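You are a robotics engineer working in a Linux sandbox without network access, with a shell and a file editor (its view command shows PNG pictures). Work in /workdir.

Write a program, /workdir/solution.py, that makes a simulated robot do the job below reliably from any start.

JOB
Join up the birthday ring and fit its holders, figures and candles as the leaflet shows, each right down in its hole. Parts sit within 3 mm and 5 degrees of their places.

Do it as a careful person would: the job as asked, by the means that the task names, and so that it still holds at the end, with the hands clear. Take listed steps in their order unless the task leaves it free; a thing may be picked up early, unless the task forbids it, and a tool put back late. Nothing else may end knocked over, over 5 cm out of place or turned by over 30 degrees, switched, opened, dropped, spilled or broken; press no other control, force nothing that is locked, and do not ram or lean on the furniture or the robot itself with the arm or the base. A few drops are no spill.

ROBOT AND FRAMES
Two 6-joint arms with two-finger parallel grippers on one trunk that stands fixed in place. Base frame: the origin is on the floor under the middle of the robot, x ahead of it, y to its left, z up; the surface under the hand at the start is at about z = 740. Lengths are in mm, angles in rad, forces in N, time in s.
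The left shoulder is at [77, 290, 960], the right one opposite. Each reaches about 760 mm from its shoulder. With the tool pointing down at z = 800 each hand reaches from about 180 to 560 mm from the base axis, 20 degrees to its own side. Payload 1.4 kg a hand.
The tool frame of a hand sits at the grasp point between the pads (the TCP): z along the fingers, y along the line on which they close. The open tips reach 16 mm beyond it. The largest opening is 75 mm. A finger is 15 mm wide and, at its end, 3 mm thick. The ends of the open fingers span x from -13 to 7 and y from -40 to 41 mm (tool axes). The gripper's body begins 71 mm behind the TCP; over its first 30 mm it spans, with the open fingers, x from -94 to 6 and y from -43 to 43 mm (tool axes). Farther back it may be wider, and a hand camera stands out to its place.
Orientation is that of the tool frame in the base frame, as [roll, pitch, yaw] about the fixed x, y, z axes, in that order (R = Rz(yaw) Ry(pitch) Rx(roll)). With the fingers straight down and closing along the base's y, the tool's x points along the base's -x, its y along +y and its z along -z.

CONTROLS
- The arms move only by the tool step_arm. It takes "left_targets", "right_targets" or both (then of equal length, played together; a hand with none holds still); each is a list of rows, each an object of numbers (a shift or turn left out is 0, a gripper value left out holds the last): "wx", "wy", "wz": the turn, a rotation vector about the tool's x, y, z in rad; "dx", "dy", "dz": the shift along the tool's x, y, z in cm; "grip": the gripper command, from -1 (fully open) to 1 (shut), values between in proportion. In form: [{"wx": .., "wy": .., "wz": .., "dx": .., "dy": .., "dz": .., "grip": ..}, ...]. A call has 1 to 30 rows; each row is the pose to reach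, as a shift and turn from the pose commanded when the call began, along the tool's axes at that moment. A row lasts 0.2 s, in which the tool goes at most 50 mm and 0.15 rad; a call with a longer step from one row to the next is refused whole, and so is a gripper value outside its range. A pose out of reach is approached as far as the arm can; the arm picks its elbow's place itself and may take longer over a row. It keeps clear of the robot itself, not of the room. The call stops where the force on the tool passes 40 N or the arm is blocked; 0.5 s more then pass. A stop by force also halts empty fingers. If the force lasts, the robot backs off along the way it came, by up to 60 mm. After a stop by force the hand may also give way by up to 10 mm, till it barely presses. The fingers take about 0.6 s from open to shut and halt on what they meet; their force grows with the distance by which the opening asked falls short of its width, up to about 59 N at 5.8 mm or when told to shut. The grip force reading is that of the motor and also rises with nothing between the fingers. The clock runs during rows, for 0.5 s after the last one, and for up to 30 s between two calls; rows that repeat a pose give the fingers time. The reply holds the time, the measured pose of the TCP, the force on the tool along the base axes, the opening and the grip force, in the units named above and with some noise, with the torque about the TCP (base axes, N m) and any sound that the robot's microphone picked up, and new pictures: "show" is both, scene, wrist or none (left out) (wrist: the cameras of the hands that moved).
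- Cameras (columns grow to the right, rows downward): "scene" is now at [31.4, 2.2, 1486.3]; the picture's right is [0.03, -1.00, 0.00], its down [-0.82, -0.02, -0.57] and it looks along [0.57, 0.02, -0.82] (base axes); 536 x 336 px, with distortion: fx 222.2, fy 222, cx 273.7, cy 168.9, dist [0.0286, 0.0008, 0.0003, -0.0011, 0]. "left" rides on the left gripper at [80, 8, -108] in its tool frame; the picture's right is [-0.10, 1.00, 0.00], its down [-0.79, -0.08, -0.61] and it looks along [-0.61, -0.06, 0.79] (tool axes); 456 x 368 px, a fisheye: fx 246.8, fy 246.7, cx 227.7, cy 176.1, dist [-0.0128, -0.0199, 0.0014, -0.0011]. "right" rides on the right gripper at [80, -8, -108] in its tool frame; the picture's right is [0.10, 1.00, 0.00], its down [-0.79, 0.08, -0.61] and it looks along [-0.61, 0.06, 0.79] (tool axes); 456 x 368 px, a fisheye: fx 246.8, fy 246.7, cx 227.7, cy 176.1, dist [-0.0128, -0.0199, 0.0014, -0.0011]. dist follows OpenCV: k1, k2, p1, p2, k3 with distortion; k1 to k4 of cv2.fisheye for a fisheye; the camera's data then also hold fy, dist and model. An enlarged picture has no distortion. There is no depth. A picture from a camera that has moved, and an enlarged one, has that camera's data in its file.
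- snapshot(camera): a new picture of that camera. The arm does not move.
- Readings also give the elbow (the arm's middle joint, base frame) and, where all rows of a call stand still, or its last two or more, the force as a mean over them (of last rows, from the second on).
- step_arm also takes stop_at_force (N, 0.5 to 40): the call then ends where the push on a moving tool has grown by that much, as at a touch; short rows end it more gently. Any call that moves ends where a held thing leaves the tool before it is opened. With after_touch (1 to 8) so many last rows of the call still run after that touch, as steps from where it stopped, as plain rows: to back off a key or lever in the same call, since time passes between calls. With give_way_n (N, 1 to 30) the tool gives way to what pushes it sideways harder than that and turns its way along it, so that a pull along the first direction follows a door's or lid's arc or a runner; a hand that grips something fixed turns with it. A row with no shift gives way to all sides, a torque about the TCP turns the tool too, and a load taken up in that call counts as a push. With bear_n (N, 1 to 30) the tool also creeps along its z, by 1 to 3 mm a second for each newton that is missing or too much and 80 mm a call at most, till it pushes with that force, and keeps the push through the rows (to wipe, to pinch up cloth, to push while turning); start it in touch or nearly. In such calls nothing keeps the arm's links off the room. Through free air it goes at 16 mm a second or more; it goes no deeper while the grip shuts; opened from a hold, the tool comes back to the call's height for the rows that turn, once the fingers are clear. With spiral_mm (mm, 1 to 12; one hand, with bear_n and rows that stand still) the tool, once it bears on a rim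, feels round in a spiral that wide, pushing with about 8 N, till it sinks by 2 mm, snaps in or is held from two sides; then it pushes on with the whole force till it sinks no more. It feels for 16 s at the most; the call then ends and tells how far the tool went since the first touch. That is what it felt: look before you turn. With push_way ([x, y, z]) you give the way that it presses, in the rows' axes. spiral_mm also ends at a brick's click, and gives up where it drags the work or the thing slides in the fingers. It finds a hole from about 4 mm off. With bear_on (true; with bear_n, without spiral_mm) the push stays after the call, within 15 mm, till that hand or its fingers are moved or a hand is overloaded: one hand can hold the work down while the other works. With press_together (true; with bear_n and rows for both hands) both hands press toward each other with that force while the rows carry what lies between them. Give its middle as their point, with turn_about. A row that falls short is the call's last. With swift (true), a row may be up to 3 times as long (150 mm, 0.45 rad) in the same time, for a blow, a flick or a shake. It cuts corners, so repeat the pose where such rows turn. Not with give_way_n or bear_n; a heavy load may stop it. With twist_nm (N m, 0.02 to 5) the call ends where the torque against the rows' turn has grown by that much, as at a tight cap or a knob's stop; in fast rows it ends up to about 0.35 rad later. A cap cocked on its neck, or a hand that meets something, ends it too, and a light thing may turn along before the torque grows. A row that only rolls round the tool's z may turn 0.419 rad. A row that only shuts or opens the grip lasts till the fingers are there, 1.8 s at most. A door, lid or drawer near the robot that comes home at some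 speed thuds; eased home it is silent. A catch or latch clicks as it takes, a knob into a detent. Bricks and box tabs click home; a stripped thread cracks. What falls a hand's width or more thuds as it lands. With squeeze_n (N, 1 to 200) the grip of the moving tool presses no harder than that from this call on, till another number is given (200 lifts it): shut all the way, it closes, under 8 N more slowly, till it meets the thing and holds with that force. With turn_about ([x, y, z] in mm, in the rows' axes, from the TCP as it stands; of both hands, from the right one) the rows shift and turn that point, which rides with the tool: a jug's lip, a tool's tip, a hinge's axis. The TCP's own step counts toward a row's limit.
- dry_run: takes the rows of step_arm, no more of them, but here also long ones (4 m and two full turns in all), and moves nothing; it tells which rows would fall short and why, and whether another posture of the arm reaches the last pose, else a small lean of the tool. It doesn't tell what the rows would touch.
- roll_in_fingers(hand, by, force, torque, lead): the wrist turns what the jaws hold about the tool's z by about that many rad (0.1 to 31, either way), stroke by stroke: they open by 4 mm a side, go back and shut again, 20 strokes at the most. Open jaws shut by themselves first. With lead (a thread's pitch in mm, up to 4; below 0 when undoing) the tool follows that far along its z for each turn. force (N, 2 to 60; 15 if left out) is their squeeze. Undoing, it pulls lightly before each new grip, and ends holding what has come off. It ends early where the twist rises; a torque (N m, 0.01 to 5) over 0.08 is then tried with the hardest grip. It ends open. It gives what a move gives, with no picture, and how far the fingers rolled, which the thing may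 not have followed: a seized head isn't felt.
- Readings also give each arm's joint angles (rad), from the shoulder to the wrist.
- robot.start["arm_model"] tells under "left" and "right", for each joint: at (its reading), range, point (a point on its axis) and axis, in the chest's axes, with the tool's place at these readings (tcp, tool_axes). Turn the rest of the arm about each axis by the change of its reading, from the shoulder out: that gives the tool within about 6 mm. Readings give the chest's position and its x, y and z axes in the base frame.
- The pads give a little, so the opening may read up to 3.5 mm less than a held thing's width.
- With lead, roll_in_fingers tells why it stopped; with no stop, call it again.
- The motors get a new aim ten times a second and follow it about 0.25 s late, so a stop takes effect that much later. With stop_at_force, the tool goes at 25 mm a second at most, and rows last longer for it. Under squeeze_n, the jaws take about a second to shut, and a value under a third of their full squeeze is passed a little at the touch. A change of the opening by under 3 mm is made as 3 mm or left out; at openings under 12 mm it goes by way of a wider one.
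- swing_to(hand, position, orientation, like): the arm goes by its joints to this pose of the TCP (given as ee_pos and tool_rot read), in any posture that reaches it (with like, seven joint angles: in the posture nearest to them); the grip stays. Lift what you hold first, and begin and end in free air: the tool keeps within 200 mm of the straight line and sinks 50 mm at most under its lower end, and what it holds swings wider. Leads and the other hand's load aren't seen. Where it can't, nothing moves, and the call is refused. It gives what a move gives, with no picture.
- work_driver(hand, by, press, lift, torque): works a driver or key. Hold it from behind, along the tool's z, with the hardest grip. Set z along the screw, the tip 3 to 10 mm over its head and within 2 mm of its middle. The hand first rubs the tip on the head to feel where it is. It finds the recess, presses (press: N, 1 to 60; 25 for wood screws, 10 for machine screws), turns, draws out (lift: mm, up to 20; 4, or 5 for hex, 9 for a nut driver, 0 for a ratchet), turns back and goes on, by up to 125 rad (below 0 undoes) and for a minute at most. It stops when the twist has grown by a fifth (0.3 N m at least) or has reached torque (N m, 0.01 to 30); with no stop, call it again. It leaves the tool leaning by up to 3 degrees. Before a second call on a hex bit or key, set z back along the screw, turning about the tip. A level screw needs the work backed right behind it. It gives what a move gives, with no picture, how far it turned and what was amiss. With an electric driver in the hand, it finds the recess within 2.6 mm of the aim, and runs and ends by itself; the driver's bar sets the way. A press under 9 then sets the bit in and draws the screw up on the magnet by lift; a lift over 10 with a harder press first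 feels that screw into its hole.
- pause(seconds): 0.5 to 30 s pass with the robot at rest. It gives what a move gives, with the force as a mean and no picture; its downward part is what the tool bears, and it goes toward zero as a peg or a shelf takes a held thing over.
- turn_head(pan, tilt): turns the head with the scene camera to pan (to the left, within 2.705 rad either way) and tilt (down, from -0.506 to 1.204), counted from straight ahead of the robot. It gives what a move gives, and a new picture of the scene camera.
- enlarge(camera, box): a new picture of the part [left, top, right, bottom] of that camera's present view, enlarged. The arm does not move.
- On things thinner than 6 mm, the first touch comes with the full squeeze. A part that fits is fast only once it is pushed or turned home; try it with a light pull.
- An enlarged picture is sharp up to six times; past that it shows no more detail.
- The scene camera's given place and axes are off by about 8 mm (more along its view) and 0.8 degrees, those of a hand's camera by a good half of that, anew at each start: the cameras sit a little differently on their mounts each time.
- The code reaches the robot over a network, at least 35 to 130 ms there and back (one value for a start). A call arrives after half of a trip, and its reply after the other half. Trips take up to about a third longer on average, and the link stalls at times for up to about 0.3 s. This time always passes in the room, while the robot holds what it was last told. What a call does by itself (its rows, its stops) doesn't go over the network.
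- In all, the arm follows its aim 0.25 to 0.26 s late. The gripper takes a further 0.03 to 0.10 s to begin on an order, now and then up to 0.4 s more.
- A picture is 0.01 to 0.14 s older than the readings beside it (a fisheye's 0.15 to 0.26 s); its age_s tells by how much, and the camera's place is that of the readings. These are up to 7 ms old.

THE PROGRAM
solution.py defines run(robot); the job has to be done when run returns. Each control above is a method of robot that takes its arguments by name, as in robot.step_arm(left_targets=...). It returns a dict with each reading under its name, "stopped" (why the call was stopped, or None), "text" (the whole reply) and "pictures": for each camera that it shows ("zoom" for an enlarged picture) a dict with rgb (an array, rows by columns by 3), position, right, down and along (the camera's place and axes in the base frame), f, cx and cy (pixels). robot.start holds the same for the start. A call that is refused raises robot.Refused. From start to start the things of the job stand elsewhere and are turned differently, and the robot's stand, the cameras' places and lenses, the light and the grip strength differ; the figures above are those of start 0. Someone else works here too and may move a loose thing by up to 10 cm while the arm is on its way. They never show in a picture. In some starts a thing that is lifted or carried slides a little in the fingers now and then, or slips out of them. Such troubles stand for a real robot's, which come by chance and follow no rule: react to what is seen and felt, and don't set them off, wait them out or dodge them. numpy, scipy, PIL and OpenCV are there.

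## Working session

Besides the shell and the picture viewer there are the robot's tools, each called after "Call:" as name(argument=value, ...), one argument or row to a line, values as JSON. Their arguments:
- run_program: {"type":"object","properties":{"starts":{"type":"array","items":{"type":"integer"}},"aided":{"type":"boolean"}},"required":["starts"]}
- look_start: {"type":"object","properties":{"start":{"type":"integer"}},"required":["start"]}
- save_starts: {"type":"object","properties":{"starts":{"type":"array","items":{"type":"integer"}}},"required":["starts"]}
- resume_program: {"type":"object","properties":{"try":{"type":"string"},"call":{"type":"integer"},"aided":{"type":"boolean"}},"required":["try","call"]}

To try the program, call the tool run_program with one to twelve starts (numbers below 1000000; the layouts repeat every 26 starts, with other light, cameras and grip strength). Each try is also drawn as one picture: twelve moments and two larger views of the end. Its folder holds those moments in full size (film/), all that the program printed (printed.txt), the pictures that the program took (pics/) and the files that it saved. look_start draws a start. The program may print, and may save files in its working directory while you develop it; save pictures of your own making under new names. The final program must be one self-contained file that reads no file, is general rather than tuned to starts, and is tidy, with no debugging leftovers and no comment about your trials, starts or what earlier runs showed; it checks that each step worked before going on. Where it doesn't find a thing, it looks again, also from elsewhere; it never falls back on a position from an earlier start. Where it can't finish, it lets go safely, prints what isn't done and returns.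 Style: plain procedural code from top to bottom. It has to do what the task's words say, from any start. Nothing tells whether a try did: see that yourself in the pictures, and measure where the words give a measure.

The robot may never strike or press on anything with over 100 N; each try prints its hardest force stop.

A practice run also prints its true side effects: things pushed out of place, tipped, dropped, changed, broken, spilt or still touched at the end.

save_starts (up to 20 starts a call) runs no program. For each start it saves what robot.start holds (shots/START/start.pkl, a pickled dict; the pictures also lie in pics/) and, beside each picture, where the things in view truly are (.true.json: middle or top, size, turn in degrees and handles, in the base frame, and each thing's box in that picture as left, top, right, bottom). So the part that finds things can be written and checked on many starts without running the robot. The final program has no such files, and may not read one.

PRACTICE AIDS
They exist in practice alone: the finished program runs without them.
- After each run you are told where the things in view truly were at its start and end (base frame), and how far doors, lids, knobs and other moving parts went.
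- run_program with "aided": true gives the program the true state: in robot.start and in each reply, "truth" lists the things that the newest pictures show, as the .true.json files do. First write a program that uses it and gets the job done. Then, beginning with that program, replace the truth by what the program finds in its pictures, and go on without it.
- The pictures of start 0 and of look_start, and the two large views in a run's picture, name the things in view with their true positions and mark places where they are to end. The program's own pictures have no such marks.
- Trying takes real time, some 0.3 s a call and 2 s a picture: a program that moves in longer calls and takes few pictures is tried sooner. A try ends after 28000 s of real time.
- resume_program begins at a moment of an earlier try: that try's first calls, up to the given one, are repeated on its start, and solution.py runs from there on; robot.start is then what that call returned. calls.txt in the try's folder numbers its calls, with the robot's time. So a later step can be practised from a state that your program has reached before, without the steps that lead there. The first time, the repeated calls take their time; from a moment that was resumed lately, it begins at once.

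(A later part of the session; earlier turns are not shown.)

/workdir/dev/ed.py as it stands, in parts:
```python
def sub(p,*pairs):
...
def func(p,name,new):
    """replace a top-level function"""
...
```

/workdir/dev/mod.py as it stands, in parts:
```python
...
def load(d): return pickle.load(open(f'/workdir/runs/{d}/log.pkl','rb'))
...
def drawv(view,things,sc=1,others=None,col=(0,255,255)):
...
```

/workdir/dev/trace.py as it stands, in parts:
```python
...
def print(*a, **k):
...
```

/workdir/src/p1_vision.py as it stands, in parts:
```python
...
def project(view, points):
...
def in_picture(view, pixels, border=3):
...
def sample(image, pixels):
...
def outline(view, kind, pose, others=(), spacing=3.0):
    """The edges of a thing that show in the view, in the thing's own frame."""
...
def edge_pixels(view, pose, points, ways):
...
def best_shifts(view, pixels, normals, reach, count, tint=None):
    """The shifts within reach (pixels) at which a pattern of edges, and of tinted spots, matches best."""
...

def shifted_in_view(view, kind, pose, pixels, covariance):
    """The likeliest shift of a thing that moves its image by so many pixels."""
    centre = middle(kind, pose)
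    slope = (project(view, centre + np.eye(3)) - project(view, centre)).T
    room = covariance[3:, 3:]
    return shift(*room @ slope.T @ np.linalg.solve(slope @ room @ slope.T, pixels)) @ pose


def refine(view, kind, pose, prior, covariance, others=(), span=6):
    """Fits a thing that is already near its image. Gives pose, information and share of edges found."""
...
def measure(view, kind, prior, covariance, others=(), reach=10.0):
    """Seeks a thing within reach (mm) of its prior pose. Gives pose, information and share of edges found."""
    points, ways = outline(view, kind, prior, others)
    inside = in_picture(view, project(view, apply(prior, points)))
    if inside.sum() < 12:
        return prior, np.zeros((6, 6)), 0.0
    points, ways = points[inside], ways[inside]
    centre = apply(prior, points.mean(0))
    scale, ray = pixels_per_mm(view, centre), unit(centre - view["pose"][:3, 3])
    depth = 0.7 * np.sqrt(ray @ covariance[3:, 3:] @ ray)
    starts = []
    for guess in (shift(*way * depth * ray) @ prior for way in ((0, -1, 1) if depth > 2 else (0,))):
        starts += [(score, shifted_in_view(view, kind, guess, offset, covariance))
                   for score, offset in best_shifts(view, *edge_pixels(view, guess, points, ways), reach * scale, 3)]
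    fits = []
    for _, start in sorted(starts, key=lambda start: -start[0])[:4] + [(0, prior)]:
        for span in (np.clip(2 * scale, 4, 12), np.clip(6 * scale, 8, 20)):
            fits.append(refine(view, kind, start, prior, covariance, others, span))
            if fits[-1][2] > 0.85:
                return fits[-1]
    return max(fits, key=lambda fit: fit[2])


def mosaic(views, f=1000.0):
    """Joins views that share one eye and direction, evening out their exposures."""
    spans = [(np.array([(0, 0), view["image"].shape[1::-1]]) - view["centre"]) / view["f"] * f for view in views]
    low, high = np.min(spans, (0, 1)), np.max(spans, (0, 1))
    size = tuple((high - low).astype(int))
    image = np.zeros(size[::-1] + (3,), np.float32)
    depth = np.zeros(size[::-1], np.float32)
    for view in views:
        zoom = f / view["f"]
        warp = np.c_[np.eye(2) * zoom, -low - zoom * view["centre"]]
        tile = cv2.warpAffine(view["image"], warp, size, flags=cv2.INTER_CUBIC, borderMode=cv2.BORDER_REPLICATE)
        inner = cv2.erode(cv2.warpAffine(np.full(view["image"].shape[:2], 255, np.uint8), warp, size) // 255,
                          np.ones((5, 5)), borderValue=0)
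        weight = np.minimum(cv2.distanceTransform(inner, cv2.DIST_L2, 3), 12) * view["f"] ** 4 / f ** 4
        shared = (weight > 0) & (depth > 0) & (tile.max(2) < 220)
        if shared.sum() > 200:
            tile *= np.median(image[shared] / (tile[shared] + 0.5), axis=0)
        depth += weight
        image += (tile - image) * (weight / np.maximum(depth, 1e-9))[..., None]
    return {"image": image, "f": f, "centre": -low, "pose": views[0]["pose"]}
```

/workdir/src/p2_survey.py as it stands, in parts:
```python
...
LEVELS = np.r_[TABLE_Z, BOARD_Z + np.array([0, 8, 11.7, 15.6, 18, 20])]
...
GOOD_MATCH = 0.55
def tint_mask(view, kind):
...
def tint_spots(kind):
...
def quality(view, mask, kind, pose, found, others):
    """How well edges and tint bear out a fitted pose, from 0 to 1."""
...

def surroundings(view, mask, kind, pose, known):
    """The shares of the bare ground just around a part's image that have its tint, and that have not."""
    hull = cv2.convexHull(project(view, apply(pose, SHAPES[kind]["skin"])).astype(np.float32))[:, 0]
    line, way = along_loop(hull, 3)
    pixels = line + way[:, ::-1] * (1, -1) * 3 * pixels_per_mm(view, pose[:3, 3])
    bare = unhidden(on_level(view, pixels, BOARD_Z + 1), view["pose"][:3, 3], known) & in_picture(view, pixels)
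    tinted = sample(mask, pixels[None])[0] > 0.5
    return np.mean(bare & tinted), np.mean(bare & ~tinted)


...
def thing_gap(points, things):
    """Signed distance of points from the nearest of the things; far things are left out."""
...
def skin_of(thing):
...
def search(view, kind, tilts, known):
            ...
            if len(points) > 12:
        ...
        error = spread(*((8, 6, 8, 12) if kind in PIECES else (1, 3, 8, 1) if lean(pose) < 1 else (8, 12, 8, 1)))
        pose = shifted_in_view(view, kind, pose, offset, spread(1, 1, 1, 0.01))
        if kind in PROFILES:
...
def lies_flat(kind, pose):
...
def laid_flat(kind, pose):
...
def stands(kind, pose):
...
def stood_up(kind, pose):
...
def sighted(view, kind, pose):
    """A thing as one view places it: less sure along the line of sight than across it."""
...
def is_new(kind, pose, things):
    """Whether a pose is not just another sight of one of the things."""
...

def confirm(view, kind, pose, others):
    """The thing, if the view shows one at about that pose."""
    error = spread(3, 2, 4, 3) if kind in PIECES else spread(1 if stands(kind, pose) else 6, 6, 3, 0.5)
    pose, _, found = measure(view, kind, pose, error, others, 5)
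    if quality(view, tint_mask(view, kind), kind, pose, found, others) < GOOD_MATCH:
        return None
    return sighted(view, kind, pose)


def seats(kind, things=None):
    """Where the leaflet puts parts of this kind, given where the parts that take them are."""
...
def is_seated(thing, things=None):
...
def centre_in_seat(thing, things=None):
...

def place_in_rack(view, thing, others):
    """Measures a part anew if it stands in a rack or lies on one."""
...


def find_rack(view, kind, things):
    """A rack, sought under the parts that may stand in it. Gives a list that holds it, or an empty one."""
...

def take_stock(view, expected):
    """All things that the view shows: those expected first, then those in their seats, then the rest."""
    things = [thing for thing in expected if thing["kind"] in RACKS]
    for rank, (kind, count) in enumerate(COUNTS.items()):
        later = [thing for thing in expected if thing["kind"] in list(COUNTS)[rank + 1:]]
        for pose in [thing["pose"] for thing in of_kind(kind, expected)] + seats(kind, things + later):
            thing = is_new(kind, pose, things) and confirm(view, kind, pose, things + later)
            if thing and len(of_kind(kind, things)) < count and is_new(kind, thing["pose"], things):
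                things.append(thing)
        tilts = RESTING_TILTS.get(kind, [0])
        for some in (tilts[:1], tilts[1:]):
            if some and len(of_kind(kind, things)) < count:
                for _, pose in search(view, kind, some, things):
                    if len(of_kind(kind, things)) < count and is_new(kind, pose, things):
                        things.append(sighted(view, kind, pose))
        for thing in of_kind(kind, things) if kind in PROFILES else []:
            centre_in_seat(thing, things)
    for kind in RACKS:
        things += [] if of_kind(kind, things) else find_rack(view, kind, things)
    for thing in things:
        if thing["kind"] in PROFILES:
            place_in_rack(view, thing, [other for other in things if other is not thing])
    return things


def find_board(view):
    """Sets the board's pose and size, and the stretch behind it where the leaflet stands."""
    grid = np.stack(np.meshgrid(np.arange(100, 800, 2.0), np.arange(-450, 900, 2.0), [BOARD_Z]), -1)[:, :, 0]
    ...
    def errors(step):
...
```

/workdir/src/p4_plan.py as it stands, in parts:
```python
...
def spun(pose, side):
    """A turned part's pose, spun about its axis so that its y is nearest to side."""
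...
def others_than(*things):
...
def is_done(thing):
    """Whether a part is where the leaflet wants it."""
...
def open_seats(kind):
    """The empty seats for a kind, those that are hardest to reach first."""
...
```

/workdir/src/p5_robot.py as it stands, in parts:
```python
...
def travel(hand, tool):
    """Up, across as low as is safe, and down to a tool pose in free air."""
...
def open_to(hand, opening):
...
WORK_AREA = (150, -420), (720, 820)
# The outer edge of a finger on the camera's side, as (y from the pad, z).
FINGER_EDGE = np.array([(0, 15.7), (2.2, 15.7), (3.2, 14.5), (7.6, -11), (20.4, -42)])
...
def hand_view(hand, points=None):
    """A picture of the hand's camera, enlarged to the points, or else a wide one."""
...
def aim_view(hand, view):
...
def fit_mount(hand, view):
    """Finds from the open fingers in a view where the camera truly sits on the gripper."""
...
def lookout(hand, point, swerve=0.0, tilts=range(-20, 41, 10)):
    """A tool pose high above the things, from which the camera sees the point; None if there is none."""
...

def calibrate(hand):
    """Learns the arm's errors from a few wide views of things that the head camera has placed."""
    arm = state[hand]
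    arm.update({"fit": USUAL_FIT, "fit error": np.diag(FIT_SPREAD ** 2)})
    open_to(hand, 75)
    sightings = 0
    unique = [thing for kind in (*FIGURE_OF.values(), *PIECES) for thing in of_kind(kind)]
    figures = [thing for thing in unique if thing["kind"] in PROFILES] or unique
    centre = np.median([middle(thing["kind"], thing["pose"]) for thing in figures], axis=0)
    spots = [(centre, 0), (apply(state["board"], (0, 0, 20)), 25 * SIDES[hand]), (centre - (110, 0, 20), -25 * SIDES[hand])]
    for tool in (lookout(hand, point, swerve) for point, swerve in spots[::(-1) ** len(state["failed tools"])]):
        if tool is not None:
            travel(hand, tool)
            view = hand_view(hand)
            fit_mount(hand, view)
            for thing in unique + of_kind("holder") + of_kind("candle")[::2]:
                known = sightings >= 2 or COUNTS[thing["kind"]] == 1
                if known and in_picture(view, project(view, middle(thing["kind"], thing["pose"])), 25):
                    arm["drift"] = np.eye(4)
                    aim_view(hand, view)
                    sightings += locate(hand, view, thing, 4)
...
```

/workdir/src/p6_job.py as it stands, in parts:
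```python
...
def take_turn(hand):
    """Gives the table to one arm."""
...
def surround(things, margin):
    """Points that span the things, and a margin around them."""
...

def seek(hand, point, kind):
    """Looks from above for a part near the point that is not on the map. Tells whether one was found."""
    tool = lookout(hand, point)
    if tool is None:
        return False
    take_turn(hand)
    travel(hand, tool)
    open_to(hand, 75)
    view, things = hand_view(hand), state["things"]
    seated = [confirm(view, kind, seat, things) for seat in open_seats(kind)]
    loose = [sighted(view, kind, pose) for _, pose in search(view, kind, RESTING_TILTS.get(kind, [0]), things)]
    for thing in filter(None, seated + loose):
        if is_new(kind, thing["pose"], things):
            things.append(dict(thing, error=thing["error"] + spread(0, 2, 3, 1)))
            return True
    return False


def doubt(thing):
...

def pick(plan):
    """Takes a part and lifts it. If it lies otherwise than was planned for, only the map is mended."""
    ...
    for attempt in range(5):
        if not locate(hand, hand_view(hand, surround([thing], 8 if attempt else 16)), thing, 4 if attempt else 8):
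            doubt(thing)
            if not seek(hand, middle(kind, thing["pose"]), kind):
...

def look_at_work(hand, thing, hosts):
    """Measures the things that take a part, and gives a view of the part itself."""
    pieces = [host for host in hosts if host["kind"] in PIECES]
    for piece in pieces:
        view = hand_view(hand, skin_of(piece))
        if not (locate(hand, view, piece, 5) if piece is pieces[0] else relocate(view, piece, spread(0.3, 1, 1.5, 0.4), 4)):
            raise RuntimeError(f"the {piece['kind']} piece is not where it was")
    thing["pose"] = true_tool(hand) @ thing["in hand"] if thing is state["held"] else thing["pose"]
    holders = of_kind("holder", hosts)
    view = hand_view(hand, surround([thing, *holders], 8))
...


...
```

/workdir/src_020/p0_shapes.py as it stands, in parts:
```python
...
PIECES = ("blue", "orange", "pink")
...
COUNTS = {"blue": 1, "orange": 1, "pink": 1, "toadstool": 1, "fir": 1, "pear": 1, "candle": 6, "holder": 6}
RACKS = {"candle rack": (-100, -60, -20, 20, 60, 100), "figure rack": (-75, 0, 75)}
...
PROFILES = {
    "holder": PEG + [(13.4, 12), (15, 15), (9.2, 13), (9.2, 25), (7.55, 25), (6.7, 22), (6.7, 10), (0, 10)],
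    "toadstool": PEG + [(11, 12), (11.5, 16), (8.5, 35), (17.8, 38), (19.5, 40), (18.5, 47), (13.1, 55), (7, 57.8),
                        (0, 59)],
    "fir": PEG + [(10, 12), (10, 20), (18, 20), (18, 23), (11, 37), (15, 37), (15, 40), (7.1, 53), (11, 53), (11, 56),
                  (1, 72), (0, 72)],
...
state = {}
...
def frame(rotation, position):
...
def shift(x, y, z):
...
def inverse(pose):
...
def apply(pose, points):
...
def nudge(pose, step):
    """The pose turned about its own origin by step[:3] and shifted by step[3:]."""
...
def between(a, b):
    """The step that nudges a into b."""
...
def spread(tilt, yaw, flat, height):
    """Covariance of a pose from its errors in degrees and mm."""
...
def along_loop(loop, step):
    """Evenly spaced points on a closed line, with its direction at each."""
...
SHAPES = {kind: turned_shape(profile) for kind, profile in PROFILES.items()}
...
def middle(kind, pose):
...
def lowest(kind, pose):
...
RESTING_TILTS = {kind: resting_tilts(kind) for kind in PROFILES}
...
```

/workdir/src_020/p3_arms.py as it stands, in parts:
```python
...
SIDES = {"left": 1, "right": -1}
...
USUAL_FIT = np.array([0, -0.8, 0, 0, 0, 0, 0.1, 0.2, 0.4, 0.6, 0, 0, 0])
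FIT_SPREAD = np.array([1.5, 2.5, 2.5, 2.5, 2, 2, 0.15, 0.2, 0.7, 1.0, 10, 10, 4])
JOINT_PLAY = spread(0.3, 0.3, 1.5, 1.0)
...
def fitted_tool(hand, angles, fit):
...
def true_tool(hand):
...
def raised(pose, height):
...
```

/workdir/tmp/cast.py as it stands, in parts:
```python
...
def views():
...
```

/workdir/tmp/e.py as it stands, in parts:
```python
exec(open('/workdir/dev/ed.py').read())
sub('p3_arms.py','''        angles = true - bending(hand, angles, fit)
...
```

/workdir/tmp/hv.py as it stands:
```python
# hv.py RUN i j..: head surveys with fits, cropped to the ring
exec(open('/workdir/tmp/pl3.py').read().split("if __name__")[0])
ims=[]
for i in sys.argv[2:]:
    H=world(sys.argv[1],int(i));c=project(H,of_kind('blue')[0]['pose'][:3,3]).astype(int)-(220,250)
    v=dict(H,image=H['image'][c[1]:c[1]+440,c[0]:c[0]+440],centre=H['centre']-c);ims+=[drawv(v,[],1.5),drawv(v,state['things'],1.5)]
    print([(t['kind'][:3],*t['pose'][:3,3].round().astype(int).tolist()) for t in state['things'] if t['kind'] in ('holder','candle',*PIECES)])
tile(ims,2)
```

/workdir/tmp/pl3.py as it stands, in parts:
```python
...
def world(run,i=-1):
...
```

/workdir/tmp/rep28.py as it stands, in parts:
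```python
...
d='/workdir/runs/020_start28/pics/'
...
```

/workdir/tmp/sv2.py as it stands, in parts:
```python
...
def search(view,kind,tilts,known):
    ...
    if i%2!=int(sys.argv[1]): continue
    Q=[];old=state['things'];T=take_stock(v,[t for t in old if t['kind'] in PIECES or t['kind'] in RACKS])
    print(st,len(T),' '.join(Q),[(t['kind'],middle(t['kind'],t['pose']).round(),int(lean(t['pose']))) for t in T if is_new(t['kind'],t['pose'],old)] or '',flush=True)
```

View /workdir/tmp/a.png

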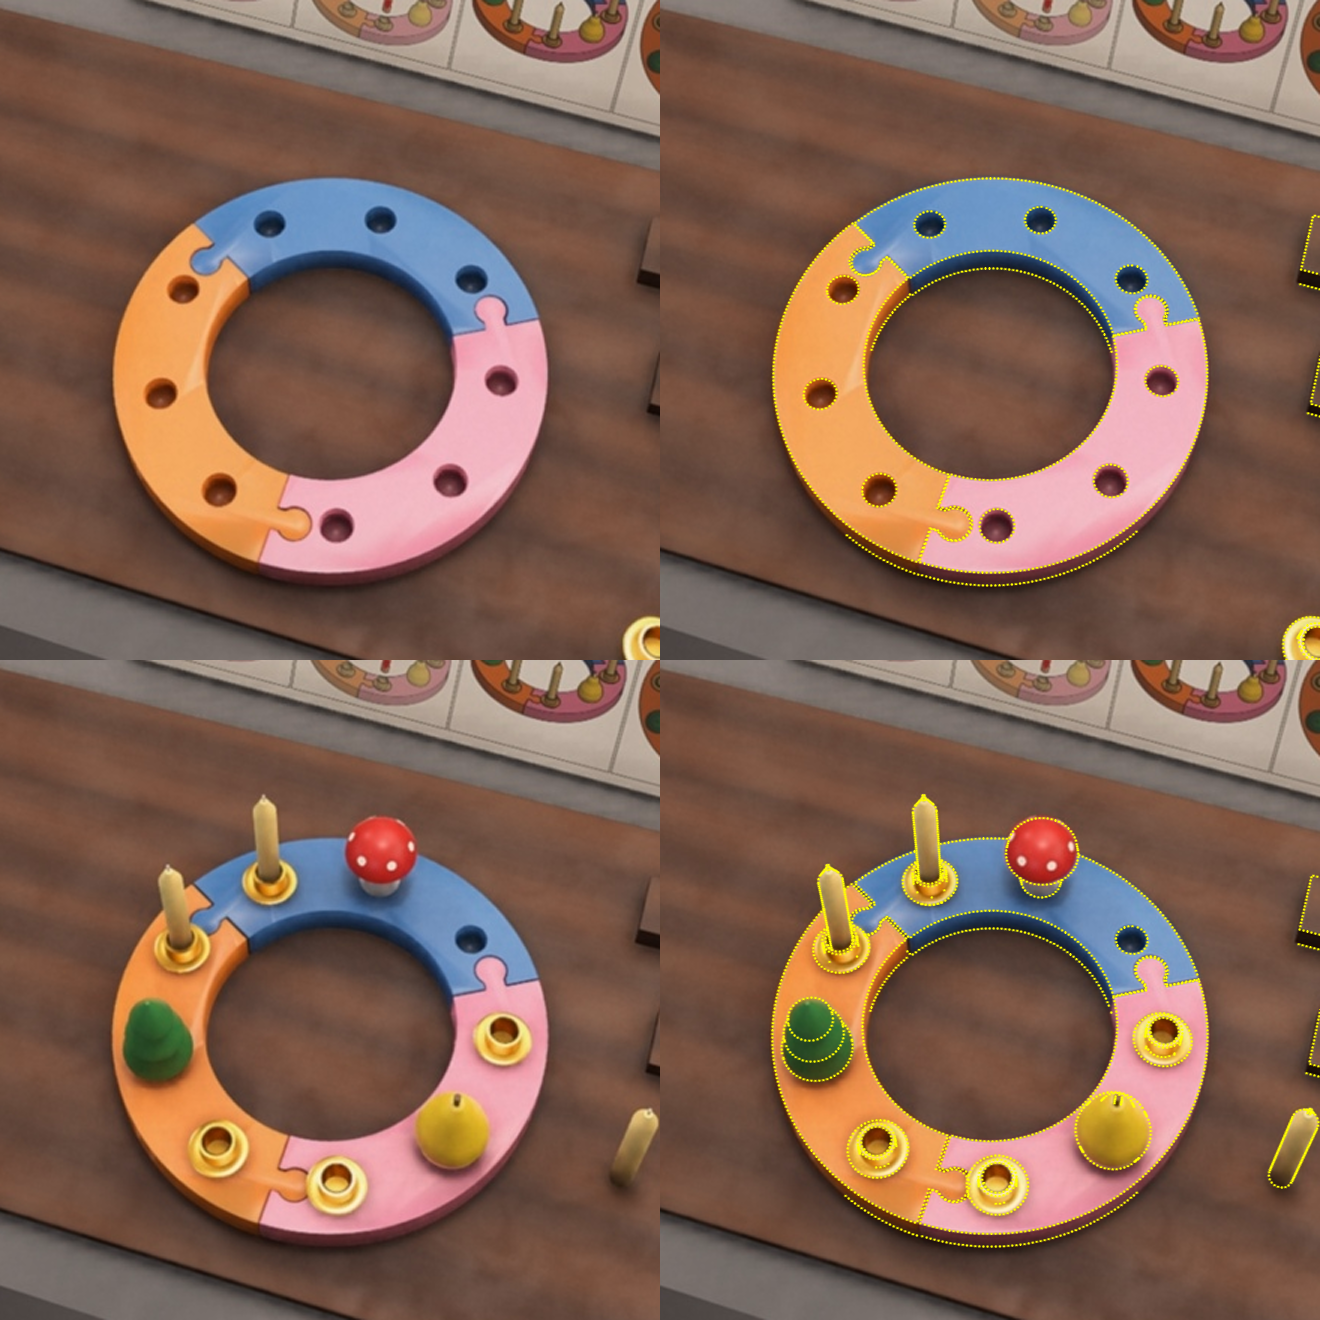

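```bash
cd /workdir; sort -n tmp/o0.txt tmp/o1.txt | tail -n +13
python3 - <<'E'
exec(open('/workdir/dev/ed.py').read())
func('src/p1_vision.py','mosaic','''def mosaic(views, f=1000.0):
    """Joins views that share one eye and direction, evening out their exposures."""
    spans = np.array([(np.array([(0, 0), view["image"].shape[1::-1]]) - view["centre"]) / view["f"] * f for view in views])
    centre = -spans.min((0, 1))
    boxes = (spans + centre).astype(int)
    whole = np.zeros((*boxes.max((0, 1))[::-1], 3), np.float32)
    depths = np.zeros(whole.shape[:2], np.float32)
    for view, ((left, top), (right, bottom)) in zip(views, boxes):
        image, depth = whole[top:bottom, left:right], depths[top:bottom, left:right]
        zoom, size = f / view["f"], depth.shape[::-1]
        warp = np.c_[np.eye(2) * zoom, centre - (left, top) - zoom * view["centre"]]
        tile = cv2.warpAffine(view["image"], warp, size, flags=cv2.INTER_CUBIC, borderMode=cv2.BORDER_REPLICATE)
        inner = np.pad(np.ones(np.subtract(depth.shape, 6), np.uint8), 3)
        weight = np.minimum(cv2.distanceTransform(inner, cv2.DIST_L2, 3), 12) / zoom ** 4
        shared = (weight > 0) & (depth > 0) & (tile.max(2) < 220)
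        if shared.sum() > 200:
            tile *= np.median(image[shared] / (tile[shared] + 0.5), axis=0)
        depth += weight
        image += (tile - image) * (weight / np.maximum(depth, 1e-9))[..., None]
    return {"image": whole, "f": f, "centre": centre, "pose": views[0]["pose"]}
''')
sub('src/p2_survey.py','''def surroundings(view, mask, kind, pose, known):''','''def silhouette(view, kind, pose):
    return cv2.convexHull(project(view, apply(pose, SHAPES[kind]["skin"])).astype(np.float32))[:, 0]


def surroundings(view, mask, kind, pose, known):''',
'''    hull = cv2.convexHull(project(view, apply(pose, SHAPES[kind]["skin"])).astype(np.float32))[:, 0]
    line, way = along_loop(hull, 3)
''','''    line, way = along_loop(silhouette(view, kind, pose), 3)
''')
func('src/p2_survey.py','is_new','''def is_new(view, kind, pose, things):
    """Whether a pose is not just another sight of one of the things."""
    own = silhouette(view, kind, pose)
    shared = [cv2.intersectConvexConvex(own, silhouette(view, kind, thing["pose"]))[0] for thing in of_kind(kind, things)]
    return max(shared, default=0) < 0.4 * cv2.contourArea(own)
''')
func('src/p2_survey.py','confirm','''def confirm(view, kind, pose, others):
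    """The thing, if the view shows one at about that pose."""
    error = spread(3, 2, 4, 3) if kind in PIECES else spread(1 if stands(kind, pose) else 6, 6, 3, 0.5)
    fitted, _, found = refine(view, kind, pose, pose, error, others, 4)
    if found < 0.75 or kind in PIECES:
        fitted, _, found = measure(view, kind, pose, error, others, 5)
    if quality(view, tint_mask(view, kind), kind, fitted, found, others) < GOOD_MATCH:
        return None
    return sighted(view, kind, fitted)
''')
func('src/p2_survey.py','take_stock','''def take_stock(view, expected):
    """All things that the view shows: first those in their seats, then where they were, then the rest."""
    things = [thing for thing in expected if thing["kind"] in RACKS]
    joined = [thing for thing in expected if thing["kind"] in COUNTS and is_seated(thing, expected)]
    for rank, (kind, count) in enumerate(COUNTS.items()):
        later = [thing for thing in expected if thing["kind"] in list(COUNTS)[rank + 1:]]
        for pose in seats(kind, things + later) + [thing["pose"] for thing in of_kind(kind, expected)]:
            if len(of_kind(kind, things)) < count and is_new(view, kind, pose, things):
                thing = confirm(view, kind, pose, things + later)
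                things += [thing] if thing and is_new(view, kind, thing["pose"], things) else []
        tilts = RESTING_TILTS.get(kind, [0])
        for some in (tilts[:1], tilts[1:]):
            if some and len(of_kind(kind, things)) < count:
                for _, pose in search(view, kind, some, things):
                    if len(of_kind(kind, things)) < count and is_new(view, kind, pose, things):
                        things.append(sighted(view, kind, pose))
        if kind == "blue" and of_kind(kind, things) and of_kind(kind, expected):
            move_together(joined, of_kind(kind, things)[0]["pose"] @ inverse(of_kind(kind, expected)[0]["pose"]))
        for thing in of_kind(kind, things) if kind in PROFILES else []:
            centre_in_seat(thing, things)
    for kind in RACKS:
        things += [] if of_kind(kind, things) else find_rack(view, kind, things)
    for thing in things:
        if thing["kind"] in PROFILES:
            place_in_rack(view, thing, [other for other in things if other is not thing])
    return things
''')
sub('src/p2_survey.py','''def place_in_rack(''','''def move_together(things, change):
    for thing in things:
        thing["pose"] = change @ thing["pose"]


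def place_in_rack(''')
func('src/p5_robot.py','locate','''def fit_slopes(hand, view, pose):
    """How the place at which a view shows a pose depends on the arm's fit, and how unsure that makes it."""
    arm = state[hand]
    riding = inverse(fitted_tool(hand, view["angles"], arm["fit"])) @ pose
    slopes = np.transpose([between(pose, fitted_tool(hand, view["angles"], arm["fit"] + step) @ riding)
                           for step in 0.01 * np.eye(len(USUAL_FIT))]) / 0.01
    return slopes, slopes @ arm["fit error"] @ slopes.T + JOINT_PLAY


def learn(hand, view, slopes, weight, miss, tool):
    """Mends the arm's fit by what a view has missed, once for each travel. The drift makes up the rest."""
    arm = state[hand]
    if np.allclose(arm["drift"], np.eye(4)):
        gain = arm["fit error"] @ slopes.T @ weight
        arm["fit"] = arm["fit"] + gain @ miss
        arm["fit error"] = arm["fit error"] - gain @ slopes @ arm["fit error"]
    arm["drift"] = tool @ inverse(fitted_tool(hand, view["angles"], arm["fit"]))
    aim_view(hand, view)


def map_outline(view):
    """The edges of all mapped things that show in the view, in the base frame."""
    rows = [np.zeros((0, 6))]
    for thing in state["things"]:
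        points, ways = outline(view, thing["kind"], thing["pose"], others_than(thing))
        rows.append(np.c_[apply(thing["pose"], points), ways @ thing["pose"][:3, :3].T])
    rows = np.vstack(rows)
    return np.hsplit(rows[in_picture(view, project(view, rows[:, :3]))], 2)


def match_map(hand, view):
    """Lays the whole map over a wide view and learns from that how far off the arm is. Tells whether it fits."""
    points, ways = map_outline(view)
    if len(points) < 150:
        return False
    pose = shift(*points.mean(0))
    points = points - pose[:3, 3]
    slopes, arm_error = fit_slopes(hand, view, pose)
    error, ray = arm_error + MAP_ERROR, view["pose"][:3, 2]
    starts = []
    for guess in (nudge(pose, np.r_[roll * ray, depth * ray]) for roll in (0, -0.05, 0.05) for depth in (0, -12, 12)):
        starts += [(score, shifted_in_view(view, pose[:3, 3], guess, offset, error))
                   for score, offset in best_shifts(view, *edge_pixels(view, guess, points, ways), view["f"] / 4, 2)]
    fits = [fit_edges(view, start, points, ways, pose, 4 * error, (12, 10, 8, 6, 5, 4, 3, 3, 2, 2))
            for _, start in sorted(starts, key=lambda start: -start[0])[:6] + [(0, pose)]]
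    seen, information, found = max(fits, key=lambda fit: fit[2])
    if found < MAP_MATCH:
        return False
    weight = information @ np.linalg.inv(np.eye(6) + error @ information)
    learn(hand, view, slopes, weight, between(seen, pose), pose @ inverse(seen) @ view["gripper"][0])
    return True


def locate(hand, view, thing, reach):
    """Measures a thing in a hand's view, and shares the surprise between its pose and the arm's errors.

    The thing stays on the level on which it rests, and the parts that are already joined move as one.
    """
    kind, pose = thing["kind"], thing["pose"]
    slopes, arm_error = fit_slopes(hand, view, pose)
    error = arm_error + thing["error"]
    reach += min(2.5 * np.sqrt(np.diag(error)[3:].max()), 20)
    seen, information, match = measure(view, kind, pose, 4 * error, others_than(thing), reach)
    if match < GOOD_MATCH:
        return False
    seen = spun(seen, pose[:3, 1]) if kind in PROFILES else seen
    miss = between(seen, pose)
    weight = information @ np.linalg.inv(np.eye(6) + error @ information)
    weight *= min(1.0, (15 / max(miss @ weight @ miss, 1e-9)) ** 2)
    found = nudge(seen, arm_error @ weight @ miss)
    if lies_flat(kind, pose):
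        found = laid_flat(kind, found)
    elif is_done(thing):
        found = shift(*(found - pose)[:2, 3], 0) @ pose
    else:
        found = stood_up(kind, found) if stands(kind, pose) else found
        found = raised(found, LEVELS[np.abs(LEVELS - lowest(kind, pose)).argmin()] - lowest(kind, found))
    move_together(list(filter(is_done, state["things"])) if is_done(thing) else [thing], found @ inverse(pose))
    learn(hand, view, slopes, weight, miss, found @ inverse(seen) @ view["gripper"][0])
    return True
''')
func('src/p5_robot.py','calibrate','''def calibrate(hand):
    """Learns the arm's errors from a few wide views of the things that the head camera has placed."""
    arm = state[hand]
    arm.update({"fit": USUAL_FIT, "fit error": np.diag(FIT_SPREAD ** 2)})
    open_to(hand, 75)
    parts = [thing for thing in state["things"] if thing["kind"] in PROFILES] or state["things"]
    centre = np.median([middle(thing["kind"], thing["pose"]) for thing in parts], axis=0)
    spots = [(centre, 0), (apply(state["board"], (0, 0, 20)), 25), (centre - (80, 0, 20), -25)]
    matches = 0
    for point, swerve in spots[::(-1) ** len(state["failed tools"])]:
        tool = lookout(hand, point, swerve * SIDES[hand])
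        if tool is not None:
            travel(hand, tool)
            view = hand_view(hand)
            fit_mount(hand, view)
            matches += match_map(hand, view)
    if matches < 2 or arm["mount found"] < GOOD_MATCH:
        raise RuntimeError(f"the {hand} hand's camera could not be calibrated")
    arm["ready"] = True
''')
sub('src/p5_robot.py','''# The outer edge of a finger''','''# How true the map is as a whole, and the share of its edges that has to show in a hand's view.
MAP_ERROR = spread(0.4, 0.3, 1.0, 0.8)
MAP_MATCH = 0.4
# The outer edge of a finger''')
sub('src/p1_vision.py','''def shifted_in_view(view, kind, pose, pixels, covariance):
    """The likeliest shift of a thing that moves its image by so many pixels."""
    centre = middle(kind, pose)
''','''def shifted_in_view(view, centre, pose, pixels, covariance):
    """The likeliest shift of a pose that moves the image of the point centre by so many pixels."""
''','shifted_in_view(view, kind, guess, offset, covariance)','shifted_in_view(view, centre, guess, offset, covariance)')
sub('src/p2_survey.py','shifted_in_view(view, kind, pose, offset','shifted_in_view(view, middle(kind, pose), pose, offset')
func('src/p6_job.py','seek','''def seek(hand, point, kind):
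    """Looks from above for a part near the point that is not on the map. Tells whether one was found."""
    tool = lookout(hand, point)
    if tool is None:
        return False
    take_turn(hand)
    travel(hand, tool)
    open_to(hand, 75)
    view, things = hand_view(hand), state["things"]
    match_map(hand, view)
    seated = [confirm(view, kind, seat, things) for seat in open_seats(kind)]
    loose = [sighted(view, kind, pose) for _, pose in search(view, kind, RESTING_TILTS.get(kind, [0]), things)]
    for thing in filter(None, seated + loose):
        if np.linalg.norm(middle(kind, thing["pose"]) - point) < 130 and is_new(view, kind, thing["pose"], things):
            things.append(dict(thing, error=thing["error"] + spread(0, 2, 3, 1)))
            return True
    return False
''')
sub('src/p6_job.py','''        if not locate(hand, hand_view(hand, surround([thing], 8 if attempt else 16)), thing, 4 if attempt else 8):
''','''        view = hand_view(hand, surround([thing], 8 if attempt else 16))
        if not locate(hand, view, thing, 4 if attempt else 8) or overlaps_twin(thing):
''','''def pick(plan):''','''def overlaps_twin(thing):
    """Whether a part shares its room with another one of its kind: then both are one."""
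    return thing_gap(skin_of(thing), of_kind(thing["kind"], others_than(thing))).min() < -3


def pick(plan):''','''    pieces = [host for host in hosts if host["kind"] in PIECES]
    for piece in pieces:
''','''    pieces = [host for host in hosts if host["kind"] in PIECES]
    for piece in pieces:
        carry_held(hand)
''','''    thing["pose"] = true_tool(hand) @ thing["in hand"] if thing is state["held"] else thing["pose"]
''','''    carry_held(hand)
''','''def look_at_work(''','''def carry_held(hand):
    """Puts the held part on the map where the hand is now."""
    if state["held"] is not None:
        state["held"]["pose"] = true_tool(hand) @ state["held"]["in hand"]


def look_at_work(''')
E
python3 tmp/mem.py | tail -1
cat > tmp/mm.py <<'E'
# mm.py: whole-map calibration on the recorded calibration views
exec(open('/workdir/dev/mod.py').read())
_fe=fit_edges
def fit_edges(*a):
    r=_fe(*a);F.append((r[2],between(a[4],r[0])));return r
rng=np.random.default_rng(0);noise=float(sys.argv[1])
for run in sys.argv[2:]:
    L,V,A=pickle.load(open(f'/workdir/runs/020_start{run}/trace.pkl','rb'))
    for hand in SIDES:
        W=[v for v in V if v['tag']==hand][:3];W=[v for v in W if v['f']<300]
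        if not W: continue
        state.update(W[0]['world']);state['things']=[dict(t) for t in W[0]['things']]
        state[hand]={'fit':USUAL_FIT+noise*rng.normal(size=13)*FIT_SPREAD,'fit error':np.diag(FIT_SPREAD**2),'mount':A[hand]['mount']};state['reply']={hand+'_width':75};o=''
        for v in W:
            v['image']=cv2.imdecode(v['jpg'],1).astype(np.float32);state[hand]['drift']=np.eye(4);aim_view(hand,v);F=[];n=len(map_outline(v)[0]);ok=match_map(hand,v)
            F.sort(key=lambda f:-f[0]);b=F[0] if F else (0,np.zeros(6));oth=[f[0] for f in F if np.linalg.norm(f[1][3:]-b[1][3:])>6]
            o+=' | %d %.2f/%.2f x%d d%.0f r%.1f'%(n,b[0],max(oth,default=0),sum(f[0]>b[0]-.03 for f in F),np.linalg.norm(b[1][3:]),np.degrees(np.linalg.norm(b[1][:3])))
        q=[v['angles'] for v in V if v['tag']==hand][3::7];d=np.array([between(fitted_tool(hand,a,A[hand]['fit']),fitted_tool(hand,a,state[hand]['fit'])) for a in q])
        print(run,hand[0],o,'| vs final: %.1f deg %.1f mm'%(np.degrees(np.linalg.norm(d[:,:3],axis=1).mean()),np.linalg.norm(d[:,3:],axis=1).mean()),flush=True)
E
python3 tmp/mm.py 0 26 27 29 30 32 33 34 37 40 41 42
```

```text
12 20 toa:104 fir:83 pea:94/45 can:89/48 hol:97/95/95/35 
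13 20 toa:105 fir:83 pea:96/60 can:94 hol:92/92/92/40 
14 20 toa:97 fir: firL:100 pea:96/52 can:91/54 hol:94/93/48/35 holL:77/46 
15 20 toa:98 fir: firL:103 pea:98/50 can:62/39 hol:99/95/91/38 
16 20 toa:103 fir:80 pea:95/45 can:91 hol:91/90/89/38 
17 20 toa:102 fir:92 pea:99/47 can:64/36 hol:99/94/91/41 
18 20 toa:99 fir:91 pea:95/45 can:75/39 hol:93/92/88/36 
19 20 toa:105 fir:84 pea:96/49 can:94/36 hol:101/97/97/38 
20 20 toa:101 fir:88 pea:96/49 can:93/40 hol:97/96/92/42 
21 20 toa:101 fir:88 pea:96 can:42/40 canL:81/54 hol:90/77/44/35 holL:80/49 [('candle', array([499., 607., 768.]), 95)]
22 20 toa:101 fir:82 pea:96/48 can:60/53 hol:98/93/93/42 
23 20 toa:105 fir:87 pea:96/38 can:67/65 hol:97/95/93/44 
24 20 toa:103 fir:90 pea:99/44 can:92/39 hol:94/92/90/39 
25 20 toa:102 fir:91 pea:98/48 can:71/40 hol:95/94/90/39 
26 20 toa:97 fir:38 firL:99 pea:96/44 can:93/52 hol:92/92/89/45 
27 20 toa:91 fir:78 pea:98/52 can:95 hol:99/91/90/41 
29 20 toa:101 fir:73 pea:98/46 can:93/40 hol:92/90/46/38 holL:62/47 
30 20 toa:99 fir:71 pea:97/50 can:89/45 hol:77/76/74/40 
32 20 toa:102/36 fir:80 pea:96/43 can:92/50 hol:85/41/41/39 holL:60/57/41 [('holder', array([ 376., -149.,  752.]), 62), ('holder', array([ 279., -157.,  752.]), 65)]
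33 20 toa:99 fir:82 pea:99/55 can:93/45 hol:92/91/88/39 
34 20 toa:103 fir:83 pea:96/50 can:94/51 hol:90/86/85/43 
37 20 toa:102 fir:87/38 pea:95/42 can:93/47 hol:98/92/92/43 
40 20 toa:100 fir: firL:97 pea:97/58 can:93/61 hol:89/87/48/41 holL:67/52 
41 20 toa:95 fir: firL:102 pea:98/45 can:89/48 hol:89/87/84 
42 20 toa:103 fir:82 pea:96/50 can:93 hol:95/94/90/41 
take_stock [] (333.952, 333.748) 9.2 
26 l  | 1471 0.88/0.00 x7 d5 r0.8 | 882 0.90/0.00 x6 d2 r0.5 | 1203 0.87/0.00 x7 d1 r0.2 | vs final: 0.2 deg 1.0 mm
26 r  | 1277 0.63/0.37 x3 d19 r4.6 | 1284 0.77/0.00 x7 d7 r0.3 | 1085 0.71/0.00 x7 d7 r0.9 | vs final: 0.4 deg 3.0 mm
27 l  | 1515 0.83/0.35 x6 d15 r2.6 | 807 0.88/0.41 x6 d6 r0.7 | 1107 0.85/0.00 x7 d1 r0.2 | vs final: 0.2 deg 0.5 mm
27 r  | 1255 0.79/0.38 x4 d20 r5.2 | 1224 0.84/0.28 x6 d15 r0.8 | 1052 0.78/0.00 x7 d4 r0.4 | vs final: 0.6 deg 3.6 mm
29 l  | 1429 0.85/0.00 x7 d10 r2.3 | 858 0.88/0.00 x6 d2 r0.5 | 1043 0.82/0.00 x7 d2 r0.4 | vs final: 0.1 deg 1.8 mm
29 r  | 1243 0.66/0.42 x4 d29 r4.0 | 1311 0.84/0.00 x7 d3 r0.9 | 1201 0.69/0.00 x6 d3 r0.5 | vs final: 0.3 deg 2.5 mm
30 l  | 1455 0.85/0.00 x7 d9 r1.9 | 926 0.88/0.00 x6 d1 r0.3 | 1136 0.82/0.00 x7 d2 r0.3 | vs final: 0.2 deg 0.9 mm
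30 r  | 1296 0.62/0.00 x7 d6 r3.2 | 1181 0.85/0.00 x7 d5 r0.9 | 1127 0.68/0.00 x7 d3 r0.6 | vs final: 0.4 deg 2.5 mm
32 l  | 1331 0.76/0.21 x5 d15 r5.9 | 829 0.78/0.00 x7 d8 r0.4 | 873 0.82/0.00 x7 d2 r0.1 | vs final: 0.2 deg 3.2 mm
33 l  | 1351 0.85/0.46 x6 d13 r2.5 | 839 0.88/0.00 x7 d2 r0.4 | 1160 0.80/0.36 x6 d1 r0.4 | vs final: 0.1 deg 1.3 mm
33 r  | 1303 0.78/0.30 x6 d13 r3.4 | 1584 0.79/0.00 x7 d0 r0.3 | 919 0.83/0.00 x7 d3 r0.6 | vs final: 0.1 deg 1.3 mm
34 l  | 1392 0.86/0.00 x6 d12 r2.5 | 914 0.88/0.00 x7 d4 r0.6 | 1027 0.81/0.00 x7 d2 r0.2 | vs final: 0.2 deg 1.7 mm
34 r  | 1362 0.66/0.00 x7 d7 r1.5 | 1644 0.65/0.00 x7 d2 r0.5 | 998 0.71/0.00 x7 d3 r0.6 | vs final: 0.5 deg 2.2 mm
37 l  | 1355 0.79/0.27 x5 d22 r4.1 | 1013 0.85/0.00 x7 d3 r0.6 | 1209 0.82/0.00 x7 d2 r0.2 | vs final: 0.3 deg 3.4 mm
37 r  | 1342 0.71/0.20 x5 d31 r4.4 | 1402 0.68/0.00 x7 d4 r0.4 | 960 0.69/0.00 x7 d3 r0.4 | vs final: 0.3 deg 29.0 mm
40 l  | 1385 0.84/0.00 x6 d10 r2.3 | 918 0.87/0.40 x6 d2 r0.6 | 1232 0.85/0.00 x7 d1 r0.2 | vs final: 0.2 deg 1.1 mm
40 r  | 1099 0.73/0.25 x6 d22 r4.0 | 1346 0.81/0.00 x7 d5 r0.5 | 1022 0.69/0.00 x7 d3 r0.4 | vs final: 0.6 deg 1.8 mm
41 l  | 1406 0.85/0.16 x5 d26 r4.5 | 823 0.87/0.00 x7 d9 r0.4 | 1075 0.81/0.00 x7 d1 r0.0 | vs final: 0.2 deg 0.9 mm
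41 r  | 1286 0.70/0.41 x5 d14 r2.3 | 1333 0.79/0.00 x7 d7 r0.3 | 1210 0.69/0.00 x7 d4 r0.5 | vs final: 0.5 deg 2.2 mm
42 l  | 1618 0.87/0.13 x4 d28 r6.5 | 788 0.90/0.00 x6 d4 r0.5 | 1138 0.86/0.00 x7 d2 r0.2 | vs final: 0.2 deg 3.1 mm
```

```bash
cd /workdir; sed -i 's/^MAP_MATCH = 0.4/MAP_MATCH = 0.5/' src/p5_robot.py; (python3 tmp/mm.py 0.8 26 27 29 30 32 33 34 37 40 41 42 > tmp/o1.txt &); cat > tmp/s21.py <<'E'
exec(open('/workdir/tmp/cast.py').read().split("if  __name__")[0])
ims=[]
for st,v in views():
    if st in (21,2,23):
        known=[t for t in state['things'] if t['kind'] not in ('holder',)]
        R=search(v,'candle',RESTING_TILTS['candle'][1:],known);print(st,[(round(q,2),middle('candle',p).round()) for q,p in R[:3]])
        if R:
            c=np.maximum(project(v,middle('candle',R[0][1])).astype(int)-100,0);w=dict(v,image=v['image'][c[1]:c[1]+200,c[0]:c[0]+200],centre=v['centre']-c);ims+=[drawv(w,[],2),drawv(w,[dict(kind='candle',pose=R[0][1])],2)]
    tint_mask(v,'candle');o=of_kind('orange')[0];p=of_kind('pear')[0]
    f=lambda P:'h %s s %s'%tuple(np.percentile(sample(v['hsv'],project(v,P)[None])[0],[10,50,90],axis=0).T[:2].round(2))
    if st%4==1 or st in(11,34): print(st,'orange',f(apply(o['pose'],tint_spots('orange'))),'candle',f(np.vstack([apply(t['pose'],tint_spots('candle')) for t in of_kind('candle')])))
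tile(ims,4)
E
python3 tmp/s21.py; sleep 45; cut -c1-150 tmp/o1.txt
```

```text
1 orange h [32.47 33.25 34.09] s [0.44 0.52 0.63] candle h [38.68 42.66 44.87] s [0.38 0.44 0.51]
2 []
5 orange h [35.75 40.34 43.4 ] s [0.33 0.46 0.6 ] candle h [39.01 43.22 48.97] s [0.38 0.45 0.51]
9 orange h [31.19 32.26 35.43] s [0.55 0.61 0.67] candle h [39.28 42.71 44.88] s [0.35 0.43 0.5 ]
11 orange h [53.96 59.46 59.63] s [0.27 0.35 0.43] candle h [41.99 50.24 59.83] s [0.25 0.38 0.46]
13 orange h [37.82 40.33 42.99] s [0.34 0.4  0.5 ] candle h [38.   41.73 47.87] s [0.37 0.46 0.53]
17 orange h [31.86 32.98 33.55] s [0.47 0.55 0.59] candle h [38.22 41.61 42.98] s [0.42 0.47 0.53]
21 [(np.float64(0.82), array([499., 607., 768.])), (np.float64(0.82), array([499., 607., 767.]))]
21 orange h [34.21 38.82 40.84] s [0.3  0.37 0.48] candle h [36.6  40.53 43.33] s [0.35 0.43 0.5 ]
23 [(np.float64(0.74), array([576., 557., 757.])), (np.float64(0.65), array([615., 478., 762.])), (np.float64(0.65), array([616., 476., 760.]))]
25 orange h [35.93 36.65 38.85] s [0.36 0.43 0.5 ] candle h [42.13 46.49 49.35] s [0.33 0.4  0.48]
29 orange h [38.28 40.23 41.11] s [0.42 0.48 0.56] candle h [40.73 44.13 53.3 ] s [0.36 0.46 0.51]
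33 orange h [43.99 47.91 49.76] s [0.42 0.49 0.56] candle h [38.75 43.46 58.85] s [0.32 0.45 0.51]
34 orange h [54.16 60.   62.4 ] s [0.18 0.25 0.39] candle h [42.04 55.69 60.62] s [0.19 0.36 0.46]
37 orange h [36.   40.14 41.42] s [0.39 0.42 0.52] candle h [37.77 41.14 50.44] s [0.36 0.47 0.52]
41 orange h [46.34 52.79 56.07] s [0.26 0.4  0.48] candle h [37.33 42.33 57.84] s [0.3  0.45 0.52]
26 l  | 1420 0.89/0.15 x4 d41 r3.4 | 889 0.89/0.00 x6 d3 r0.9 | 1195 0.87/0.00 x7 d1 r0.2 | vs final: 0.4 deg 2.3 mm
26 r  | 1519 0.59/0.23 x3 d46 r7.3 | 1294 0.77/0.00 x7 d10 r1.0 | 1083 0.71/0.00 x7 d7 r1.1 | vs final: 0.4 deg 3.2 mm
27 l  | 1413 0.84/0.00 x7 d21 r2.8 | 821 0.88/0.00 x7 d8 r0.9 | 1112 0.85/0.00 x7 d1 r0.3 | vs final: 0.3 deg 0.9 mm
27 r  | 1014 0.80/0.29 x2 d56 r9.8 | 1248 0.83/0.25 x6 d22 r1.1 | 1060 0.78/0.45 x6 d8 r0.8 | vs final: 1.1 deg 4.6 mm
29 l  | 1386 0.81/0.14 x6 d43 r4.4 | 851 0.87/0.00 x7 d5 r0.9 | 1044 0.83/0.00 x7 d3 r0.4 | vs final: 0.1 deg 2.8 mm
29 r  | 960 0.69/0.41 x1 d62 r7.2 | 1318 0.84/0.00 x7 d7 r1.1 | 1184 0.69/0.44 x6 d6 r0.7 | vs final: 0.5 deg 3.9 mm
30 l  | 1341 0.86/0.14 x6 d34 r3.5 | 898 0.87/0.00 x6 d5 r0.2 | 1142 0.83/0.00 x7 d3 r0.5 | vs final: 0.3 deg 2.9 mm
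30 r  | 1430 0.58/0.34 x3 d41 r5.5 | 1168 0.85/0.00 x7 d9 r1.5 | 1128 0.67/0.00 x7 d4 r0.6 | vs final: 0.4 deg 3.2 mm
32 l  | 1344 0.75/0.42 x3 d41 r6.5 | 834 0.80/0.00 x7 d6 r0.5 | 881 0.82/0.00 x7 d2 r0.2 | vs final: 0.4 deg 3.5 mm
33 l  | 1251 0.85/0.17 x5 d39 r5.9 | 780 0.87/0.00 x6 d10 r0.7 | 1158 0.80/0.00 x7 d2 r0.6 | vs final: 0.2 deg 2.6 mm
33 r  | 1208 0.76/0.53 x4 d62 r8.0 | 1612 0.79/0.00 x7 d5 r0.5 | 905 0.83/0.00 x7 d1 r0.8 | vs final: 0.2 deg 2.0 mm
34 l  | 1376 0.86/0.33 x6 d18 r4.4 | 923 0.88/0.00 x7 d6 r1.0 | 1007 0.81/0.00 x7 d2 r0.4 | vs final: 0.3 deg 2.3 mm
34 r  | 1347 0.64/0.29 x5 d60 r7.8 | 1640 0.65/0.00 x7 d4 r0.5 | 1020 0.71/0.00 x7 d7 r1.1 | vs final: 0.4 deg 4.1 mm
37 l  | 1368 0.78/0.28 x5 d38 r6.5 | 1018 0.85/0.00 x6 d4 r0.8 | 1203 0.81/0.00 x7 d3 r0.3 | vs final: 0.4 deg 3.2 mm
37 r  | 1367 0.71/0.24 x5 d21 r4.6 | 1405 0.69/0.00 x7 d6 r0.6 | 949 0.70/0.00 x7 d5 r0.8 | vs final: 0.5 deg 28.4 mm
40 l  | 1228 0.80/0.14 x6 d54 r7.1 | 919 0.87/0.00 x7 d5 r0.7 | 1234 0.84/0.00 x7 d3 r0.3 | vs final: 0.2 deg 2.5 mm
40 r  | 990 0.65/0.27 x4 d57 r4.6 | 1384 0.80/0.00 x6 d14 r1.1 | 1022 0.69/0.00 x7 d1 r0.1 | vs final: 0.7 deg 2.4 mm
41 l  | 1221 0.83/0.20 x5 d39 r3.8 | 823 0.85/0.00 x7 d9 r0.7 | 1058 0.81/0.00 x7 d2 r0.2 | vs final: 0.2 deg 1.7 mm
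41 r  | 1480 0.62/0.28 x2 d64 r6.1 | 1335 0.80/0.00 x7 d11 r1.4 | 1212 0.69/0.00 x7 d4 r0.6 | vs final: 0.5 deg 2.0 mm
42 l  | 1626 0.85/0.24 x5 d25 r5.5 | 820 0.89/0.00 x6 d5 r0.6 | 1138 0.87/0.00 x7 d3 r0.4 | vs final: 0.4 deg 3.6 mm
```

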